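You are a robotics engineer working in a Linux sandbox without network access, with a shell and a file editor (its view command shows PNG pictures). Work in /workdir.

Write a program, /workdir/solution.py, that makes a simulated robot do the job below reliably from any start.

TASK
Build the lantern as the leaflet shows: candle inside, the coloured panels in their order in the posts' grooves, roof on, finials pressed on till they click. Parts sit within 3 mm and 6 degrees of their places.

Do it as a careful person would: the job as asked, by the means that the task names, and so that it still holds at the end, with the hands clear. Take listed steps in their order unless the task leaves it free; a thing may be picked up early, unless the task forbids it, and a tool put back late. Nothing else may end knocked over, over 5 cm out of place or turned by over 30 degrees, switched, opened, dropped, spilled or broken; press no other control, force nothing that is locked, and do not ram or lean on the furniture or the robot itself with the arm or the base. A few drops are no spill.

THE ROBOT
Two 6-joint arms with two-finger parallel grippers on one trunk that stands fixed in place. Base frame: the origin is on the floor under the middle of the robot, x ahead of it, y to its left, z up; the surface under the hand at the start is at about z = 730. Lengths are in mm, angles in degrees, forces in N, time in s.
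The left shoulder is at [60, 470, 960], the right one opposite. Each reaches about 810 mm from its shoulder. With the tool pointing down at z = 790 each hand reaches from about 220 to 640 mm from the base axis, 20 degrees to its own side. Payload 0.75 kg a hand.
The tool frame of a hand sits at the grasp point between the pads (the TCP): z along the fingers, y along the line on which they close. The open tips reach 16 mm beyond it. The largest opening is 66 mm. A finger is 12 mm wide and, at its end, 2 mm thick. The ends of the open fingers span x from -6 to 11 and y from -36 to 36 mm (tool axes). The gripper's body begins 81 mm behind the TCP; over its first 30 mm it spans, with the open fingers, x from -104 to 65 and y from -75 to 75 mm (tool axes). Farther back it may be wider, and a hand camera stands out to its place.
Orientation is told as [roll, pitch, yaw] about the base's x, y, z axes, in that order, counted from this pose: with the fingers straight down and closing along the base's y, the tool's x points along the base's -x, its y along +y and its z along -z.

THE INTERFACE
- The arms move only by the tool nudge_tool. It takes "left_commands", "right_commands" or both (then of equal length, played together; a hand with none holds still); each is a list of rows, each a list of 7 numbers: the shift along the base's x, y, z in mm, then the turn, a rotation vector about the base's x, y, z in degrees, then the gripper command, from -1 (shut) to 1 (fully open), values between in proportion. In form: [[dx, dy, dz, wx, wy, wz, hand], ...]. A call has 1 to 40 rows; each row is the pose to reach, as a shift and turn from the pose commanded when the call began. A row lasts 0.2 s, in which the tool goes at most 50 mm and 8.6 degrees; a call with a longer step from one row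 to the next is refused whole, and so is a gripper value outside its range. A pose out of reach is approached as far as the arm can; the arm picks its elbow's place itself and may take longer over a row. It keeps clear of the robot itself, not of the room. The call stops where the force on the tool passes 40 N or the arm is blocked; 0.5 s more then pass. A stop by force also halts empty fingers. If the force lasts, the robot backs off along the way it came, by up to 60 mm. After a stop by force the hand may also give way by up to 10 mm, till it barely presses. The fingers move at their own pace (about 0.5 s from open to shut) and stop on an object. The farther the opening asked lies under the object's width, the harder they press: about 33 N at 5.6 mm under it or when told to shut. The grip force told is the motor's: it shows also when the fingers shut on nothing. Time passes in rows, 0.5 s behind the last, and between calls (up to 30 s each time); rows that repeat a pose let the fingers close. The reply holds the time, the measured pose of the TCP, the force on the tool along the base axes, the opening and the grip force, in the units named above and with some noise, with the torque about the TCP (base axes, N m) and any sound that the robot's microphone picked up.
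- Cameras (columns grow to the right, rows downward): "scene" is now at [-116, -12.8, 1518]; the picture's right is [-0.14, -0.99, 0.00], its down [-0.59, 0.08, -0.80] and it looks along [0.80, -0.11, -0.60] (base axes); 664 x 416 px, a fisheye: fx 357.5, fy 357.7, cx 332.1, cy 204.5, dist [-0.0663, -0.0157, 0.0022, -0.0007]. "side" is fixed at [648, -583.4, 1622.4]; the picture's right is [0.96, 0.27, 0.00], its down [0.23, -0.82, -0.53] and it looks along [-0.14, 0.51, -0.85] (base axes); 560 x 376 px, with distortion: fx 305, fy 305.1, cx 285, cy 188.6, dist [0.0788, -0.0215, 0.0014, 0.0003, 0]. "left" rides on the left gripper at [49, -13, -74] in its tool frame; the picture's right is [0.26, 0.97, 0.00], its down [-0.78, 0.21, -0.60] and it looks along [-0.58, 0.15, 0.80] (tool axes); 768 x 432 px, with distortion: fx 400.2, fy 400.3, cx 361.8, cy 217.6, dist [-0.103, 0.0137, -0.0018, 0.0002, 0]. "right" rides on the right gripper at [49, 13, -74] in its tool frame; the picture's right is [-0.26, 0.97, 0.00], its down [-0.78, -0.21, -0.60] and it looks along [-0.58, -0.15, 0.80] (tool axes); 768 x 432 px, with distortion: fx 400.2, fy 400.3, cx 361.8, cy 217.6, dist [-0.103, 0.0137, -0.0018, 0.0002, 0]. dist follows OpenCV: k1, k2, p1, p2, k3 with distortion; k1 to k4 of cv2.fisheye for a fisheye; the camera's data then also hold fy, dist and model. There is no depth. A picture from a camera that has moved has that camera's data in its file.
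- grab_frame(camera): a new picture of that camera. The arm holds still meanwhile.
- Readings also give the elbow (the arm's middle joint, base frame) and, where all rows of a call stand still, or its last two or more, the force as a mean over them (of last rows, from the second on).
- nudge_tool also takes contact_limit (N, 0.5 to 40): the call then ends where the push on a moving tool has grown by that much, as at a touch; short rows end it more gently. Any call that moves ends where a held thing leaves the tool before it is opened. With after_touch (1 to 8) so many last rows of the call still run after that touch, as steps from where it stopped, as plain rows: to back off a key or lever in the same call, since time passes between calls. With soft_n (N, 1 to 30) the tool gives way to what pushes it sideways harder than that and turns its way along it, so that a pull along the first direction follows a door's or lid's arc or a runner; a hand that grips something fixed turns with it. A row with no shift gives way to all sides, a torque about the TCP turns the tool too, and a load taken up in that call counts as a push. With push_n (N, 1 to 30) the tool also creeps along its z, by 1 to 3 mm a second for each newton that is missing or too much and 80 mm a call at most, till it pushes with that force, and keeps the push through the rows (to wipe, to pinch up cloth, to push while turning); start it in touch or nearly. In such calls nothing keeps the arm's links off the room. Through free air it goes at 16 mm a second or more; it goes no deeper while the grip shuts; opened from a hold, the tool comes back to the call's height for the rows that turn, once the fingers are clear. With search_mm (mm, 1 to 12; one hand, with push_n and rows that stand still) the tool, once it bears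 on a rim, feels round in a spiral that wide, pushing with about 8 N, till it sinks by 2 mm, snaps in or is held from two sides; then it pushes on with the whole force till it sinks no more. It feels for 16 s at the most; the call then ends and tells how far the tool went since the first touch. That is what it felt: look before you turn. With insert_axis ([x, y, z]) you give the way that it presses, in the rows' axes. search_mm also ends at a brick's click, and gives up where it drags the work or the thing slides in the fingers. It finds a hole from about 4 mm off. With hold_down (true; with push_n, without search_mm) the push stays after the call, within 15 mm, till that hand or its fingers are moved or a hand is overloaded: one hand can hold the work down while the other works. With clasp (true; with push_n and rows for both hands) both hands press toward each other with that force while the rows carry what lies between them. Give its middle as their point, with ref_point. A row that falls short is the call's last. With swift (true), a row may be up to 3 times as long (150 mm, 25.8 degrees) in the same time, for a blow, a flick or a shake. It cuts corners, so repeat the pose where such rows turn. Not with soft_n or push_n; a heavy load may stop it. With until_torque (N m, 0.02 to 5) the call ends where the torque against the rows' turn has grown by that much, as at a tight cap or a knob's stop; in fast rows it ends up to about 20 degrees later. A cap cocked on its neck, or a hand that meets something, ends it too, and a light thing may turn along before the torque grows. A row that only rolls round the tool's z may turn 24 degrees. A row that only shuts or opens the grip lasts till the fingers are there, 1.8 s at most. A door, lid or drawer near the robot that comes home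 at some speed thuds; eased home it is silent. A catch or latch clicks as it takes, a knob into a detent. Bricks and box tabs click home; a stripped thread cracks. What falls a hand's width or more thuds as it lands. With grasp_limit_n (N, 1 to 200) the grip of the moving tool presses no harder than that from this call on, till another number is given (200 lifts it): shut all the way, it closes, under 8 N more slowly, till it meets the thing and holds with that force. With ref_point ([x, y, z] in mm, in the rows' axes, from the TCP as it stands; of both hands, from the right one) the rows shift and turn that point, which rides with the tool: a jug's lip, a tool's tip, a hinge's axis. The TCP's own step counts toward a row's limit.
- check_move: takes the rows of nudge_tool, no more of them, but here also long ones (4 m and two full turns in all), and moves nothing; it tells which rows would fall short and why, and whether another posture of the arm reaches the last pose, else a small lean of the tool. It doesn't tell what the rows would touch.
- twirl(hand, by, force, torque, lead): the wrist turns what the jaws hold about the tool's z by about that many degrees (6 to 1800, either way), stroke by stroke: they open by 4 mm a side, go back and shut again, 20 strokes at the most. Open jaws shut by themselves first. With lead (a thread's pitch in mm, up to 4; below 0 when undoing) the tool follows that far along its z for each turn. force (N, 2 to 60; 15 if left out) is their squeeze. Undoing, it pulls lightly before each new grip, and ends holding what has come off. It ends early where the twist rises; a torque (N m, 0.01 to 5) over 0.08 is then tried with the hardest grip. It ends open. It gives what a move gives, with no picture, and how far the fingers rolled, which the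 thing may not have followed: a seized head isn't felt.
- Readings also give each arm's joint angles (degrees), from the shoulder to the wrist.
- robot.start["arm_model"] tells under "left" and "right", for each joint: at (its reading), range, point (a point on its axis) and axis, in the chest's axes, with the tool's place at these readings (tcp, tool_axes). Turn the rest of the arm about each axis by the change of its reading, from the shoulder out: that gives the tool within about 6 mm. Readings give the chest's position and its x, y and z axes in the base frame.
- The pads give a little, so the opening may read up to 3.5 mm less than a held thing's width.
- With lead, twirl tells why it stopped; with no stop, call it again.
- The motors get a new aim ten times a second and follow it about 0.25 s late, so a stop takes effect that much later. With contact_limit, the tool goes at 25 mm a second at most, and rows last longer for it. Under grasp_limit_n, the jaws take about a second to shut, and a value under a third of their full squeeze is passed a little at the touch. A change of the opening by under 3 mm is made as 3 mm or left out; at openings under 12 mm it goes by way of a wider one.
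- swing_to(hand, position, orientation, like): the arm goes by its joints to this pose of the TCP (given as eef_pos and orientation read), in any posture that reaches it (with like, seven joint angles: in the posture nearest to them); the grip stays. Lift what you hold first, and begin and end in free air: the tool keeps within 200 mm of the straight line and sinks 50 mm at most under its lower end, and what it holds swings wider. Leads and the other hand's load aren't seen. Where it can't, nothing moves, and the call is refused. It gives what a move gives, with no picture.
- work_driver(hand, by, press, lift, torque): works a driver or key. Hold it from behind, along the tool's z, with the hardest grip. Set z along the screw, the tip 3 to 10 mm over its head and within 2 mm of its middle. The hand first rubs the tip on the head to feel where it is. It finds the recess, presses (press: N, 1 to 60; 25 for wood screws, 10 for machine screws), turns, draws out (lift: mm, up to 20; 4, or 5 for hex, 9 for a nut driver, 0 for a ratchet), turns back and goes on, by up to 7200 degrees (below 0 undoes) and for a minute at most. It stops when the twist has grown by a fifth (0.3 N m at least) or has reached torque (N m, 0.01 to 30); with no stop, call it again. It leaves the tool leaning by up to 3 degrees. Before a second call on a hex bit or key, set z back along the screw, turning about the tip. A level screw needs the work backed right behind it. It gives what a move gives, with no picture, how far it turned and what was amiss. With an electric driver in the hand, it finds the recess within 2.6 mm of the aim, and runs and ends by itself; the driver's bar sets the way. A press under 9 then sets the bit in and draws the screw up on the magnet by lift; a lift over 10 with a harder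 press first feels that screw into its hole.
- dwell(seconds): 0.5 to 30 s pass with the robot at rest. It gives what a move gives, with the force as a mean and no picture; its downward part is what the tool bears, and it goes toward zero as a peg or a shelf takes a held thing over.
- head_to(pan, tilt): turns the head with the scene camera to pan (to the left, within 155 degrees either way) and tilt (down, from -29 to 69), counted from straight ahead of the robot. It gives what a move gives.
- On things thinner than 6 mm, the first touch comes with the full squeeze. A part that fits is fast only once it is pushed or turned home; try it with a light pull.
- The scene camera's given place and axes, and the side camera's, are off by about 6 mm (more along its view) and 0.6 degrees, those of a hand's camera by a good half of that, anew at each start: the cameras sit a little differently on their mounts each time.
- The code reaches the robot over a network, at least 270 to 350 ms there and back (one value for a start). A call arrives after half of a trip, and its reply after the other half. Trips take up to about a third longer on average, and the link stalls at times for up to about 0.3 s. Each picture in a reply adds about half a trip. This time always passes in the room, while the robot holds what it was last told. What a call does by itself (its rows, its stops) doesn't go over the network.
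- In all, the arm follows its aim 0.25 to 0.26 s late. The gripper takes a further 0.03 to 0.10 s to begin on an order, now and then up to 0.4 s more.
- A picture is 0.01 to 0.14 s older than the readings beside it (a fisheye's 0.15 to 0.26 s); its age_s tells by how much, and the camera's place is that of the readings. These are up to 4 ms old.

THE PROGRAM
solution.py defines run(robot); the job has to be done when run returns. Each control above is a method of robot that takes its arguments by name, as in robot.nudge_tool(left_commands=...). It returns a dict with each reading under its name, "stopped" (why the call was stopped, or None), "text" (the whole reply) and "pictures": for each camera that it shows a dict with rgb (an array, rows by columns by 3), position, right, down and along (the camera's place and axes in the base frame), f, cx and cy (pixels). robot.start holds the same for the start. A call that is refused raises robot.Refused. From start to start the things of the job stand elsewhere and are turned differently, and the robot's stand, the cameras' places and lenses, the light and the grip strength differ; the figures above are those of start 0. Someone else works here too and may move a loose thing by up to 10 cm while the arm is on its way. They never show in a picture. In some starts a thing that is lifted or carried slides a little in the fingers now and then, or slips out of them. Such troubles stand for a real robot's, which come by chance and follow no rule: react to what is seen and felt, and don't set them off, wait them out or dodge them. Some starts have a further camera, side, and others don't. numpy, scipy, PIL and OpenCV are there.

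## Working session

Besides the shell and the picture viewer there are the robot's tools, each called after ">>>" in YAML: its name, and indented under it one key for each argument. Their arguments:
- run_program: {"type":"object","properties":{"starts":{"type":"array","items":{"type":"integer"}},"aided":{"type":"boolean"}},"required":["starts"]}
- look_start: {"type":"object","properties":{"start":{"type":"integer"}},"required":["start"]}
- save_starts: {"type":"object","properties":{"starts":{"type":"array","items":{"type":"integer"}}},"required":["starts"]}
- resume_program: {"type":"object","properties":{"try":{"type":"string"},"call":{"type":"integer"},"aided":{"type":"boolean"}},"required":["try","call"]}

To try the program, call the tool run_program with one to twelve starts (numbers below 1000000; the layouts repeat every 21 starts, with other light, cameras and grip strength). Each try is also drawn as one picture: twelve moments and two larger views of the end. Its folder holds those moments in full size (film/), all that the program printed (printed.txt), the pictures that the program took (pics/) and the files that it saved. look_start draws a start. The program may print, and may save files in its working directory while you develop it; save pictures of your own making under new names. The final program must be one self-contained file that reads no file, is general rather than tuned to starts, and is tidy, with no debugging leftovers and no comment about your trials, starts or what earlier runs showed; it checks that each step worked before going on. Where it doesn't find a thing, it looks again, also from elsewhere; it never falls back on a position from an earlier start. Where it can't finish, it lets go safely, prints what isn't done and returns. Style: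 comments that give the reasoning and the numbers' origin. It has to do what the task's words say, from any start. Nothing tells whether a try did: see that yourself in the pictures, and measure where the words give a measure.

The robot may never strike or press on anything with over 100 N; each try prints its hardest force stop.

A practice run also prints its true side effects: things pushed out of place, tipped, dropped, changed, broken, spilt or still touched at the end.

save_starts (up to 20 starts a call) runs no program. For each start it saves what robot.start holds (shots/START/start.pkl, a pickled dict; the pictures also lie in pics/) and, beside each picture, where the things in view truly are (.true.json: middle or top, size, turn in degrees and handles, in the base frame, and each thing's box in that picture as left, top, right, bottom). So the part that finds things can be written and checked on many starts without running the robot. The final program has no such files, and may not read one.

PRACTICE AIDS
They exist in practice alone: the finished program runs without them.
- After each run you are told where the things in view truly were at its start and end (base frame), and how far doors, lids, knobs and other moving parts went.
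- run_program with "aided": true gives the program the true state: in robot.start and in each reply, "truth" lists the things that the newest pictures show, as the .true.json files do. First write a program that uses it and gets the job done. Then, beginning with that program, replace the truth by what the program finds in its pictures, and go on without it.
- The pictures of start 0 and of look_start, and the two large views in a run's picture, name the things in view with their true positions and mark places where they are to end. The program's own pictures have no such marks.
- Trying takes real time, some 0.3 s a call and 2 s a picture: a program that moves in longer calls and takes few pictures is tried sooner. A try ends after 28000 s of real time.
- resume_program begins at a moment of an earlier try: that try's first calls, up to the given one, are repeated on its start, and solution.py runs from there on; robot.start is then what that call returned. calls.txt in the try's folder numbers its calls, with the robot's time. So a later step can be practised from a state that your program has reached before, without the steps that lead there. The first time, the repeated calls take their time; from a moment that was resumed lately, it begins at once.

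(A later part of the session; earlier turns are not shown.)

>>> run_program:
  starts: [180,181,182,183,184,185]
  aided: true

```text
start 180: the program ran to its end; ended at 1045 s after 576 calls; force stops 0; side effects: none; picture: runs/045_start180/film.png
truly, at the start (base frame, mm): lantern base middle [528.0, -97.0, 741.0], turned -90.0 degrees; candle holder middle [375.0, 307.0, 745.0], turned 58.0 degrees; battery candle middle [313.0, 202.0, 748.0], turned -118.0 degrees; grooved post middle [593.0, 253.0, 812.0], turned -90.0 degrees; red panel middle [548.0, -276.0, 792.0], turned -90.0 degrees; grooved post middle [593.0, 193.0, 812.0], turned 0.0 degrees; yellow panel middle [460.0, -276.0, 792.0], turned -90.0 degrees; grooved post middle [593.0, 133.0, 812.0], turned 0.0 degrees; green panel middle [592.0, -276.0, 792.0], turned -90.0 degrees; grooved post middle [593.0, 73.0, 812.0], turned -90.0 degrees; blue panel middle [504.0, -276.0, 792.0], turned -90.0 degrees; domed roof middle [528.0, -416.0, 766.0], turned -90.0 degrees; brass finial middle [473.0, 123.0, 751.0], turned -90.0 degrees; brass finial middle [473.0, 68.0, 751.0], turned -90.0 degrees; brass finial middle [525.0, 123.0, 751.0], turned -90.0 degrees; brass finial middle [525.0, 68.0, 751.0], turned -90.0 degrees
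truly, at the end (base frame, mm): lantern base middle [320.0, -13.0, 741.0], turned -90.0 degrees; candle holder middle [321.0, -13.0, 753.0], turned 27.0 degrees; battery candle middle [321.0, -12.0, 779.0], turned -134.0 degrees; grooved post middle [271.0, 38.0, 812.0], turned -90.0 degrees; red panel middle [549.0, -276.0, 792.0], turned -90.0 degrees; grooved post middle [370.0, -63.0, 813.0], turned 90.0 degrees; yellow panel middle [459.0, -275.0, 792.0], turned -90.0 degrees; grooved post middle [270.0, -63.0, 812.0], turned -1.0 degrees; green panel middle [593.0, -276.0, 792.0], turned -90.0 degrees; grooved post middle [371.0, 37.0, 813.0], turned -180.0 degrees; blue panel middle [483.0, -275.0, 802.0], turned -90.0 degrees; domed roof middle [528.0, -416.0, 766.0], turned -90.0 degrees; brass finial middle [472.0, 123.0, 751.0], turned -90.0 degrees; brass finial middle [472.0, 68.0, 751.0], turned -90.0 degrees; brass finial middle [524.0, 123.0, 751.0], turned -90.0 degrees; brass finial middle [525.0, 68.0, 751.0], turned -90.0 degrees
Trouble: the blue panel is not where it was
Trouble: the blue panel is not where it was
Trouble: the blue panel is nowhere to be seen
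Trouble: the blue panel is nowhere to be seen
Trouble: the blue panel is nowhere to be seen
Trouble: the blue panel is nowhere to be seen
Trouble: the blue panel is nowhere to be seen
Trouble: the blue panel is nowhere to be seen
Not done: a blue panel is not in place; a green panel is not in place; a yellow panel is not in place; a red panel is not in place; a roof is not in place; a finial is not in place; a finial is not in place; a finial is not in place; a finial is not in place; not all finials have clicked
cpu 88 s, 169 pictures, last: take blue panel, press None

start 181: the program ran to its end; ended at 1793 s after 1013 calls; force stops 0; side effects: none; picture: runs/045_start181/film.png
truly, at the start (base frame, mm): lantern base middle [571.0, -111.0, 741.0], turned -89.0 degrees; candle holder middle [287.0, 199.0, 745.0], turned 51.0 degrees; battery candle middle [478.0, 206.0, 754.0], turned -70.0 degrees; grooved post middle [593.0, 253.0, 812.0], turned -90.0 degrees; red panel middle [558.0, -277.0, 792.0], turned -90.0 degrees; grooved post middle [593.0, 193.0, 812.0], turned 0.0 degrees; yellow panel middle [470.0, -277.0, 792.0], turned -90.0 degrees; grooved post middle [593.0, 133.0, 812.0], turned 0.0 degrees; green panel middle [602.0, -277.0, 792.0], turned -90.0 degrees; grooved post middle [593.0, 73.0, 812.0], turned -90.0 degrees; blue panel middle [514.0, -277.0, 792.0], turned -90.0 degrees; domed roof middle [538.0, -417.0, 766.0], turned -90.0 degrees; brass finial middle [473.0, 123.0, 751.0], turned -90.0 degrees; brass finial middle [473.0, 68.0, 751.0], turned -90.0 degrees; brass finial middle [525.0, 123.0, 751.0], turned -90.0 degrees; brass finial middle [525.0, 68.0, 751.0], turned -90.0 degrees
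truly, at the end (base frame, mm): lantern base middle [322.0, -13.0, 741.0], turned -91.0 degrees; candle holder middle [322.0, -13.0, 753.0], turned 50.0 degrees; battery candle middle [321.0, -13.0, 779.0], turned -70.0 degrees; grooved post middle [272.0, 37.0, 812.0], turned -90.0 degrees; red panel middle [271.0, -13.0, 808.0], turned -91.0 degrees; grooved post middle [372.0, -64.0, 812.0], turned 90.0 degrees; yellow panel middle [322.0, -64.0, 808.0], turned 180.0 degrees; grooved post middle [271.0, -63.0, 812.0], turned -1.0 degrees; green panel middle [372.0, -14.0, 808.0], turned -91.0 degrees; grooved post middle [373.0, 36.0, 812.0], turned 180.0 degrees; blue panel middle [323.0, 38.0, 808.0], turned 180.0 degrees; domed roof middle [322.0, -13.0, 897.0], turned 0.0 degrees; brass finial middle [373.0, 36.0, 891.0], turned -106.0 degrees; brass finial middle [272.0, 37.0, 891.0], turned -123.0 degrees; brass finial middle [271.0, -63.0, 891.0], turned -135.0 degrees; brass finial middle [372.0, -64.0, 891.0], turned -107.0 degrees
Trouble: the candle is not where it was
Trouble: the finial is not where it was
Trouble: the finial is not where it was
The lantern is built.
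cpu 177 s, 198 pictures, last: done, press [21, 24, 20, 18]

start 182: the program ran to its end; ended at 1841 s after 1055 calls; force stops 0; side effects: none; picture: runs/045_start182/film.png
truly, at the start (base frame, mm): lantern base middle [590.0, -114.0, 741.0], turned -95.0 degrees; candle holder middle [501.0, 353.0, 745.0], turned 95.0 degrees; battery candle middle [390.0, 196.0, 748.0], turned 107.0 degrees; grooved post middle [593.0, 253.0, 812.0], turned -90.0 degrees; red panel middle [558.0, -277.0, 792.0], turned -90.0 degrees; grooved post middle [593.0, 193.0, 812.0], turned 0.0 degrees; yellow panel middle [470.0, -277.0, 792.0], turned -90.0 degrees; grooved post middle [593.0, 133.0, 812.0], turned 0.0 degrees; green panel middle [602.0, -277.0, 792.0], turned -90.0 degrees; grooved post middle [593.0, 73.0, 812.0], turned -90.0 degrees; blue panel middle [514.0, -277.0, 792.0], turned -90.0 degrees; domed roof middle [538.0, -417.0, 766.0], turned -90.0 degrees; brass finial middle [473.0, 123.0, 751.0], turned -90.0 degrees; brass finial middle [473.0, 68.0, 751.0], turned -90.0 degrees; brass finial middle [525.0, 123.0, 751.0], turned -90.0 degrees; brass finial middle [525.0, 68.0, 751.0], turned -90.0 degrees
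truly, at the end (base frame, mm): lantern base middle [316.0, -9.0, 741.0], turned -90.0 degrees; candle holder middle [316.0, -9.0, 753.0], turned 50.0 degrees; battery candle middle [316.0, -8.0, 779.0], turned 92.0 degrees; grooved post middle [267.0, 41.0, 812.0], turned -90.0 degrees; red panel middle [266.0, -8.0, 808.0], turned -90.0 degrees; grooved post middle [367.0, -59.0, 812.0], turned 89.0 degrees; yellow panel middle [317.0, -59.0, 808.0], turned -180.0 degrees; grooved post middle [266.0, -59.0, 812.0], turned 1.0 degrees; green panel middle [367.0, -8.0, 808.0], turned -90.0 degrees; grooved post middle [367.0, 42.0, 812.0], turned -180.0 degrees; blue panel middle [317.0, 41.0, 808.0], turned 180.0 degrees; domed roof middle [317.0, -9.0, 897.0], turned 0.0 degrees; brass finial middle [266.0, 41.0, 891.0], turned -113.0 degrees; brass finial middle [367.0, 42.0, 891.0], turned -108.0 degrees; brass finial middle [266.0, -59.0, 891.0], turned -136.0 degrees; brass finial middle [367.0, -59.0, 891.0], turned -91.0 degrees
Trouble: the blue panel is not where it was
Trouble: the green panel is not where it was
Trouble: the roof is not where it was
The lantern is built.
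cpu 171 s, 200 pictures, last: done, press [27, 27, 15, 29]

start 183: the program ran to its end; ended at 992 s after 547 calls; force stops 0; side effects: none; picture: runs/045_start183/film.png
truly, at the start (base frame, mm): lantern base middle [543.0, -103.0, 741.0], turned -92.0 degrees; candle holder middle [419.0, 250.0, 747.0], turned 118.0 degrees; battery candle middle [331.0, 326.0, 748.0], turned 98.0 degrees; grooved post middle [593.0, 253.0, 812.0], turned -90.0 degrees; red panel middle [533.0, -277.0, 792.0], turned -90.0 degrees; grooved post middle [593.0, 193.0, 812.0], turned 0.0 degrees; yellow panel middle [445.0, -277.0, 792.0], turned -90.0 degrees; grooved post middle [593.0, 133.0, 812.0], turned 0.0 degrees; green panel middle [577.0, -277.0, 792.0], turned -90.0 degrees; grooved post middle [593.0, 73.0, 812.0], turned -90.0 degrees; blue panel middle [489.0, -277.0, 792.0], turned -90.0 degrees; domed roof middle [514.0, -417.0, 766.0], turned -90.0 degrees; brass finial middle [473.0, 123.0, 751.0], turned -90.0 degrees; brass finial middle [473.0, 68.0, 751.0], turned -90.0 degrees; brass finial middle [525.0, 123.0, 751.0], turned -90.0 degrees; brass finial middle [525.0, 68.0, 751.0], turned -90.0 degrees
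truly, at the end (base frame, mm): lantern base middle [319.0, -22.0, 741.0], turned -91.0 degrees; candle holder middle [319.0, -22.0, 753.0], turned 87.0 degrees; battery candle middle [319.0, -23.0, 779.0], turned 66.0 degrees; grooved post middle [270.0, 29.0, 812.0], turned -92.0 degrees; red panel middle [531.0, -277.0, 792.0], turned -90.0 degrees; grooved post middle [369.0, -74.0, 813.0], turned 89.0 degrees; yellow panel middle [442.0, -278.0, 792.0], turned -90.0 degrees; grooved post middle [268.0, -71.0, 812.0], turned -2.0 degrees; green panel middle [575.0, -277.0, 792.0], turned -90.0 degrees; grooved post middle [371.0, 26.0, 813.0], turned 179.0 degrees; blue panel middle [466.0, -271.0, 802.0], turned -90.0 degrees; domed roof middle [513.0, -417.0, 766.0], turned -90.0 degrees; brass finial middle [474.0, 123.0, 751.0], turned -90.0 degrees; brass finial middle [473.0, 68.0, 751.0], turned -90.0 degrees; brass finial middle [526.0, 123.0, 751.0], turned -90.0 degrees; brass finial middle [525.0, 68.0, 751.0], turned -90.0 degrees
Trouble: the blue panel is not where it was
Trouble: the blue panel is not where it was
Trouble: the blue panel is nowhere to be seen
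Trouble: the blue panel is nowhere to be seen
Trouble: the blue panel is nowhere to be seen
Trouble: the blue panel is nowhere to be seen
Trouble: the blue panel is nowhere to be seen
Trouble: the blue panel is nowhere to be seen
Not done: a blue panel is not in place; a green panel is not in place; a yellow panel is not in place; a red panel is not in place; a roof is not in place; a finial is not in place; a finial is not in place; a finial is not in place; a finial is not in place; not all finials have clicked
cpu 91 s, 163 pictures, last: take blue panel, press None

start 184: the program ran to its end; ended at 1865 s after 1072 calls; force stops 0; side effects: none; picture: runs/045_start184/film.png
truly, at the start (base frame, mm): lantern base middle [575.0, -99.0, 741.0], turned -90.0 degrees; candle holder middle [488.0, 348.0, 745.0], turned 48.0 degrees; battery candle middle [324.0, 228.0, 748.0], turned -151.0 degrees; grooved post middle [593.0, 253.0, 812.0], turned -90.0 degrees; red panel middle [549.0, -282.0, 792.0], turned -87.0 degrees; grooved post middle [593.0, 193.0, 812.0], turned 0.0 degrees; yellow panel middle [461.0, -286.0, 792.0], turned -87.0 degrees; grooved post middle [593.0, 133.0, 812.0], turned 0.0 degrees; green panel middle [593.0, -280.0, 792.0], turned -87.0 degrees; grooved post middle [593.0, 73.0, 812.0], turned -90.0 degrees; blue panel middle [505.0, -284.0, 792.0], turned -87.0 degrees; domed roof middle [536.0, -423.0, 766.0], turned -87.0 degrees; brass finial middle [473.0, 123.0, 751.0], turned -90.0 degrees; brass finial middle [473.0, 68.0, 751.0], turned -90.0 degrees; brass finial middle [525.0, 123.0, 751.0], turned -90.0 degrees; brass finial middle [525.0, 68.0, 751.0], turned -90.0 degrees
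truly, at the end (base frame, mm): lantern base middle [317.0, -12.0, 741.0], turned -91.0 degrees; candle holder middle [317.0, -12.0, 753.0], turned 2.0 degrees; battery candle middle [317.0, -12.0, 779.0], turned -167.0 degrees; grooved post middle [268.0, 39.0, 812.0], turned -91.0 degrees; red panel middle [267.0, -10.0, 808.0], turned -91.0 degrees; grooved post middle [366.0, -63.0, 812.0], turned 89.0 degrees; yellow panel middle [316.0, -62.0, 808.0], turned 179.0 degrees; grooved post middle [266.0, -61.0, 812.0], turned -1.0 degrees; green panel middle [368.0, -12.0, 808.0], turned -92.0 degrees; grooved post middle [368.0, 38.0, 812.0], turned 179.0 degrees; blue panel middle [318.0, 39.0, 808.0], turned 180.0 degrees; domed roof middle [317.0, -11.0, 897.0], turned -1.0 degrees; brass finial middle [368.0, 38.0, 891.0], turned -122.0 degrees; brass finial middle [268.0, 39.0, 891.0], turned -123.0 degrees; brass finial middle [266.0, -61.0, 891.0], turned -136.0 degrees; brass finial middle [591.0, 85.0, 751.0], turned -88.0 degrees
Trouble: the candle is not where it was
Trouble: the yellow panel is not where it was
Trouble: the finial is not where it was
Trouble: the finial is not where it was
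Trouble: the finial is not where it was
Trouble: the finial is not where it was
Trouble: the finial is not where it was
Trouble: the finial is not where it was
Trouble: the finial is not where it was
Trouble: no hand can bring the finial to its place
Trouble: no hand can bring the finial to its place
Trouble: no hand can bring the finial to its place
Not done: a finial is not in place; not all finials have clicked
cpu 203 s, 214 pictures, last: take finial, press [26, 25, 5]

start 185: the program ran to its end; ended at 2035 s after 1127 calls; force stops 0; side effects: none; picture: runs/045_start185/film.png
truly, at the start (base frame, mm): lantern base middle [551.0, -95.0, 741.0], turned -86.0 degrees; candle holder middle [321.0, 261.0, 745.0], turned 13.0 degrees; battery candle middle [494.0, 253.0, 754.0], turned -28.0 degrees; grooved post middle [593.0, 253.0, 812.0], turned -90.0 degrees; red panel middle [558.0, -277.0, 792.0], turned -90.0 degrees; grooved post middle [593.0, 193.0, 812.0], turned 0.0 degrees; yellow panel middle [470.0, -277.0, 792.0], turned -90.0 degrees; grooved post middle [593.0, 133.0, 812.0], turned 0.0 degrees; green panel middle [602.0, -277.0, 792.0], turned -90.0 degrees; grooved post middle [593.0, 73.0, 812.0], turned -90.0 degrees; blue panel middle [514.0, -277.0, 792.0], turned -90.0 degrees; domed roof middle [538.0, -417.0, 766.0], turned -90.0 degrees; brass finial middle [473.0, 123.0, 751.0], turned -90.0 degrees; brass finial middle [473.0, 68.0, 751.0], turned -90.0 degrees; brass finial middle [525.0, 123.0, 751.0], turned -90.0 degrees; brass finial middle [525.0, 68.0, 751.0], turned -90.0 degrees
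truly, at the end (base frame, mm): lantern base middle [320.0, -6.0, 741.0], turned -91.0 degrees; candle holder middle [320.0, -6.0, 753.0], turned -3.0 degrees; battery candle middle [319.0, -6.0, 779.0], turned -149.0 degrees; grooved post middle [270.0, 44.0, 812.0], turned -91.0 degrees; red panel middle [269.0, -6.0, 808.0], turned -91.0 degrees; grooved post middle [369.0, -57.0, 812.0], turned 88.0 degrees; yellow panel middle [319.0, -56.0, 808.0], turned 180.0 degrees; grooved post middle [269.0, -56.0, 812.0], turned -1.0 degrees; green panel middle [370.0, -8.0, 808.0], turned -91.0 degrees; grooved post middle [370.0, 43.0, 812.0], turned 179.0 degrees; blue panel middle [320.0, 43.0, 808.0], turned -1.0 degrees; domed roof middle [320.0, -7.0, 897.0], turned -1.0 degrees; brass finial middle [370.0, 43.0, 891.0], turned 21.0 degrees; brass finial middle [270.0, 44.0, 891.0], turned -122.0 degrees; brass finial middle [269.0, -56.0, 891.0], turned -145.0 degrees; brass finial middle [369.0, -57.0, 891.0], turned -106.0 degrees
Trouble: the candle is not where it was
Trouble: the finial is not where it was
Trouble: the finial is not where it was
Trouble: the finial is not where it was
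The lantern is built.
cpu 212 s, 219 pictures, last: done, press [6, 27, 17, 26]
```

```bash
cd /workdir && ls && cat build.sh && wc -l src/*.py
```

```text
bak
build.sh
col.pkl
det_data.py
det_test.py
dev.py
dev_vis.py
e1.py
e2.py
e3.py
e4.py
e5.py
ed.py
err.pkl
ex_lib.py
kin.py
left.pkl
lg.sh
lib.py
meas.py
old
pics
q.ed
q.py
q2.py
q3.py
q4.py
runs
sagfit.py
shots
show.py
solution.py
src
st1.py
st10.py
st2.py
st3.py
st4.py
st5.py
st6.py
st7.py
st8.py
st9.py
start0
t1.py
t2.py
t3.py
tl.py
v
vw.py
x0.py
x1.py
x2.py
x3.py
x4.py
x5.py
#!/bin/bash
# build.sh [main.py]: with a main file a development build, else the final one
cd /workdir; if [ -n "$1" ]; then cat src/p*.py dev.py $1 > solution.py; else cat src/p*.py > solution.py; fi
python3 -c "import solution" && (cat src/p*.py dev.py > lib.py)
  171 src/p1_geometry.py
  231 src/p2_shapes.py
  176 src/p3_vision.py
  261 src/p4_belief.py
  229 src/p5_rig.py
  409 src/p6_skills.py
  245 src/p7_search.py
  232 src/p8_job.py
 1954 total
```

```bash
cd /workdir && cat src/p7_search.py
```

```text
# ---------------------------------------------------------------------------
# Finding parts of which nothing is known
# ---------------------------------------------------------------------------

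# How each kind stands when it is sought: the height of its frame above the table (a tray's floor is
# 6 mm up), the turns to try, and how far off these it may be. Those that others could pass for come first.
STANCES = {ROOF: (4, range(-45, 45, 15), (4, 4, 3, 1, 1, 6)),
           BASE: (0, range(-45, 45, 15), (4, 4, 0.5, 0.3, 0.3, 6)),
           PANEL: (4, range(0, 180, 15), (4, 4, 3, 2, 0.5, 6)),
           POST: (TENON + 7, (0, 45), (4, 4, 4, 0.7, 0.7, 15)),
           HOLDER: (4, [0], (4, 4, 3, 4, 4, 0.1)),
           CANDLE: (4, [0], (4, 4, 3, 4, 4, 0.1)),
           FINIAL: (4, [0], (4, 4, 3, 1, 1, 0.1))}
# The tilts at which a fallen part rests on two of its rims. Parts that lie otherwise can't be taken.
TIPPED = {POST: [90], HOLDER: [55, 90], CANDLE: [90], FINIAL: [86]}


def stances(part):
    """The poses in which the part may rest over the origin."""
    height, yaws, _ = STANCES[part.kind]
    poses = [shift(z=TABLE + height) @ turn(z=yaw) for yaw in yaws]
    for angle in TIPPED.get(part.kind, []) * part.fallen:
        height = 3 - apply(turn(y=angle), part.shape.corners)[:, 2].min()
        poses += [shift(z=TABLE + height) @ turn(z=yaw) @ turn(y=angle) for yaw in ROUND]
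    return poses


def leeway(part, T):
    """How far the part may be off the stance T, and about which point it turns."""
    doubts = STANCES[part.kind][2]
    if not part.fallen:
        return doubts, np.eye(4)
    return (4, 4, 4, 7, 6, doubts[5] / (1 if tilt(T) < 20 else 4)), shift(*part.shape.middle())   # it may lean on something


def ramp(x, low, high):
    return np.clip((x - low) / (high - low), 0, 1)


def paint_maps(colours):
    """How much each pixel looks like each paint, from -1 to 1.

    The colours are told against the table's, which cancels the light's and the camera's cast.
    The ramps lie in the gaps between the paints' colours as measured that way."""
    light, red, yellow = np.moveaxis(colours, 2, 0)
    maps = {BRASS: ramp(yellow - red, 0.06, 0.2) * ramp(red, -0.1, 0.05),
            WOOD: ramp(red - 0.8 * yellow, 0.03, 0.13) * ramp(-red, -1.3, -1) * ramp(red, 0.05, 0.15),
            WHITE: ramp(-red - yellow, 0.09, 0.18) * ramp(light, -0.6, -0.2),
            RED: ramp(red, 0.8, 1.1),
            GREEN: ramp(-red, 0.1, 0.3) * ramp(yellow, 0.1, 0.3),
            BLUE: ramp(-yellow, 0.35, 0.5),
            PLAIN: np.full_like(light, 0.5)}
    return 2 * np.array([maps[paint] for paint in sorted(maps)]) - 1


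class Search:
    """Looks for parts in one picture, among the pixels that no known thing accounts for."""

    def __init__(self, rig, view):
        self.rig, self.view, self.eye = rig, view, inv(view.camera.world())
        inside, uv = self.pixels(rig.spots + (0, 0, TABLE))
        colours = view.logs[uv[:, 1].astype(int), uv[:, 0].astype(int)]
        table = np.median(colours[colours[:, 0] > np.percentile(colours[:, 0], 80) - 0.5], 0)
        self.paints = paint_maps(view.logs - table)
        for shape, frame in rig.bodies():
            self.explain(shape, frame)
        if view.camera is rig.head and not rig.surveyed:
            # The table is the convex patch of its colour; doors and walls beyond it look like parts.
            bare = cv2.erode((np.abs(view.logs - table) < (0.35, 0.09, 0.09)).all(2).astype(np.uint8), np.ones((5, 5)))
            edge = ConvexHull(rig.spots[inside][view.sample(bare[None], 0, uv) > 0, :2]).equations
            rig.spots, rig.surveyed = rig.spots[(rig.spots[:, :2] @ edge[:, :2].T + edge[:, 2]).max(1) < 10], True

    def pixels(self, points):
        """Which of these points the picture holds, and their pixels."""
        X = apply(self.eye, points)
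        uv = self.view.pixels(X)
        inside = (X[:, 2] > 50) & (uv > 0).all(1) & (uv < self.view.size - 1).all(1)
        return inside, uv[inside]

    def render(self, shape, T):
        """A picture of the shape at T that holds 1 + its paint, and 0 beside it."""
        picture = np.zeros(self.paints.shape[1:], np.uint8)
        lumps = [(apply(self.eye @ T, corners), paint) for corners, paint in shape.lumps]
        for X, paint in sorted(lumps, key=lambda lump: -norm(lump[0].mean(0))):
            if X[:, 2].min() > 5:
                rim = cv2.convexHull(np.rint(16 * self.view.pixels(X)).astype(np.int32))
                cv2.fillConvexPoly(picture, rim, 1 + paint, shift=4)
        return picture

    def explain(self, shape, frame):
        """A known thing's pixels count neither for nor against another part."""
        self.paints[:, self.render(shape, frame.world()) > 0] = 0

    def rate(self, shape, T, moves=np.zeros((1, 2))):
        """How well the shape at T, moved by some pixels, has its paints inside it,
        and its most telling paint not round that paint's patch (1 at best)."""
        picture = self.render(shape, T)
        patch = (picture == 1 + shape.paint).astype(np.uint8)
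        if patch.sum() < 10:
            return np.full(len(moves), -1.0)
        near, far = (cv2.dilate(patch, np.ones((size, size))) for size in (3, 9))

        def sample(mask, paint=None):
            uv = cv2.findNonZero(mask)[:, 0]
            uv = uv[thinned(len(uv), 100)]
            return self.view.sample(self.paints, picture[uv[:, 1], uv[:, 0]] - 1 if paint is None else paint, uv + moves[:, None])

        def agreement(values):
            return values.sum(1) / (np.abs(values).sum(1) + 0.1 * values.shape[1])

        halo = sample(far - near, shape.paint)
        spill = np.maximum(halo, 0).sum(1) / (np.abs(halo).sum(1) + 1)
        return 0.7 * agreement(sample(patch)) + 0.3 * agreement(sample(picture)) - 1.5 * spill

    def candidates(self, shape, poses, count):
        """The best few of these poses, each tried wherever the shape's paint is near."""
        gaps = cv2.distanceTransform((cv2.blur(self.paints[shape.paint], (3, 3)) < 0.5).astype(np.uint8), cv2.DIST_L2, 3)
        radius, rated = np.ptp(shape.corners, axis=0).max() / 2, []
        for T in poses:
            middles = self.rig.spots + apply(T, shape.middle())
            inside, uv = self.pixels(middles)
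            scale = self.view.focal[0] / norm(apply(self.eye, middles[inside]), axis=1)
            likely = self.view.sample(gaps[None], 0, uv) < 0.7 * radius * scale
            spots, uv = self.rig.spots[inside][likely], uv[likely]
            tiles = (uv // 48) @ (1, 100)   # within a tile, the part looks much the same
            for tile in set(tiles):
                here, pixels = spots[tiles == tile], uv[tiles == tile]
                k = np.argmin(norm(pixels - pixels.mean(0), axis=1))
                scores = self.rate(shape, shift(*here[k]) @ T, pixels - pixels[k])
                rated.append((scores.max(), shift(*here[scores.argmax()]) @ T))
        return [T for score, T in sorted(rated, key=lambda r: -r[0])[:count] if score > 0]

    def best(self, part):
        """The score of the likeliest place for the part, the shape sought, its pose at rest there, and as fitted."""
        shape = self.rig.whole_shape(part) if self.rig.borne(part) else part.shape
        self.rig.cover(self.view, part)
        options = [(-1, None, None, None)]
        for T in self.candidates(shape, stances(part), 20 if part.fallen else 5):
            fitted, _, found, _ = match(self.view, shape, self.eye @ T, covariance(*leeway(part, T)))
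            options.append((self.rate(shape, inv(self.eye) @ fitted)[0] + min(found - 0.6, 0.2), shape, T, fitted))
        return max(options, key=lambda option: option[0])

    def place(self, parts):
        """Place as many of the parts as can be seen, the clearest first, since it may hide another."""
        belief = self.rig.belief
        while parts := [part for part in parts if part.lost]:
            unlike = {part.name: part for part in parts}.values()
            score, shape, rest, fitted, part = max(((*self.best(p), p) for p in unlike), key=lambda b: b[0])
            if score < 0.45:   # parts in plain sight score 0.55 or more; look-alikes and leftovers less
                break
            part.put(None, rest, *leeway(part, rest))
            part.doubt((50, 50, 0, 0, 0, 0), pose(rest[:3, :3].T))   # where it stands is known from this picture alone
            expected, J, spread = belief.relative(self.view.camera, part)
            T, information, _ = fit(self.view, shape, fitted, expected, spread)
            belief.update(J, spread, untwist(inv(expected) @ T), information)
            part.doubt(*leeway(part, rest))   # from afar, the fit may have taken the wrong one of two close edges
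            part.lost, part.guessed, self.eye = False, part.kind is POST, inv(self.view.camera.world())
            self.explain(shape, part)


def find(rig, parts):
    """Seek those of the parts that are lost: with the head's camera, and with the hands' all over the table."""
    lost = [part for part in parts if part.lost]
    if not lost:
        return
    for arm in rig.arms:   # over everything, since a lost part may stand anywhere
        rig.travel(arm, raised(arm.world(), rest_pose(arm)[2, 3], arm.sign))
        rig.rest(arm)
    spots = itertools.product((330, 530), range(-450, 451, 180), [TABLE])
    vantages = [None] + sorted(spots, key=lambda spot: norm(spot - lost[0].at()))
    # A part that was sought before may have been mistaken, so each search begins elsewhere.
    first = max(lost[0].searches - 1, 0) % 3
    lost[0].searches += 1
    for spot in vantages[first:] + vantages[:first]:
        arm = rig.left if spot and spot[1] > 0 else rig.right
        rig.rest(*[other for other in rig.arms if other is not arm or not spot])
        if not spot:
            view = rig.overview()
        elif rig.borne(arm):
            continue
        else:
            rig.face(arm, spot, 340, 10, lambda yaw: abs(yaw + 30 * arm.sign) / 30)
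            view = rig.picture(arm)
        search = Search(rig, view)
        for kind in STANCES:
            search.place([part for part in lost if part.kind is kind])
        if not any(part.lost for part in lost):
            return
    for part in lost:
        part.fallen |= part.lost


def examine(rig, part):
    """Tell from close by how a fallen part lies; from afar, that doesn't show."""
    arm = rig.left if part.at()[1] > 0 else rig.right
    rig.rest(rig.other(arm))
    wish = -arm.sign * (30 + 40 * (part.searches % 3))
    rig.face(arm, part.at(*part.shape.middle()), 220, 10, lambda yaw: abs(yaw - wish) / 30, [part])
    view, part.lost = rig.picture(arm), True
    Search(rig, view).place([part])
    # In its seat, its colours are taken for the lantern's, but its edges show. Other edges there,
    # such as the holder's rim for the candle, can pass for 0.6 of them.
    if part.lost and not rig.see(view, part, least=0.7):
        raise Missing(part)
    part.lost = False


def stripe_misfit(view, shape, T):
    """How badly the two faces that a post at T would show agree with the picture's dark stripes.

    A groove is darker than its lands by 0.4 or more in log brightness, the grain by 0.1 at most."""
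    lines, misfits = np.array([[(9.2, y, z) for z in between(10, POST_TOP, 3)] for y in (-6, 0, 6)]), []
    for face in SQUARE:
        points = apply(turn(z=face), lines)
        shown = np.all([view.shows(shape, T, line) for line in points], 0)
        if shown.sum() > 10 and abs(heading(inv(T @ turn(z=face))[:3, 3])) < 75:
            left, middle, right = view.sample(view.logs[None, ..., 0], 0, view.pixels(apply(T, points[:, shown])))
            darkness = np.minimum(np.median([left - middle, right - middle], 1), 0.4)
            misfits.append(np.abs(darkness - 0.4 * (face < 180)).max())
    return sum(misfits) + 0.3 * (2 - len(misfits))   # opposite faces differ, so two neighbouring ones tell all


def read_grooves(rig, post):
    """Find a post's turn from close by. Its grain is as strong as its corners, so all turns are tried in small steps."""
    arm = rig.left if post.at()[1] > 0 else rig.right
    rig.rest(rig.other(arm))
    post.doubt((1, 1, 2, 0, 0, 0))
    rig.belief.fade(post.slots[5:], 0, [4])
    for wish in 50, 70, -45, 20:
        rig.face(arm, [post.at(z=30), post.at(z=POST_TOP)], 220, 25, lambda yaw: abs(yaw + wish * arm.sign) / 20, [post])
        view, trials = rig.picture(arm), []
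        rig.cover(view, post)
        for angle in range(0, 360, 10):
            expected, _, spread = rig.belief.relative(view.camera, post)
            T, _, found, surprise = match(view, post.shape, expected, spread)
            score = found - stripe_misfit(view, post.shape, T) - 0.003 * surprise ** 2
            trials.append((score, angle + untwist(inv(expected) @ T)[5]))
            post.spin(10)
        score, angle = max(trials)
        if score > 0.55 and all(s < score - 0.08 for s, a in trials if np.cos((a - angle) * DEG) < np.cos(7 * DEG)):
            post.spin(angle)
            if rig.see(view, post):
                post.guessed = False
                return
    raise Missing(post)
```

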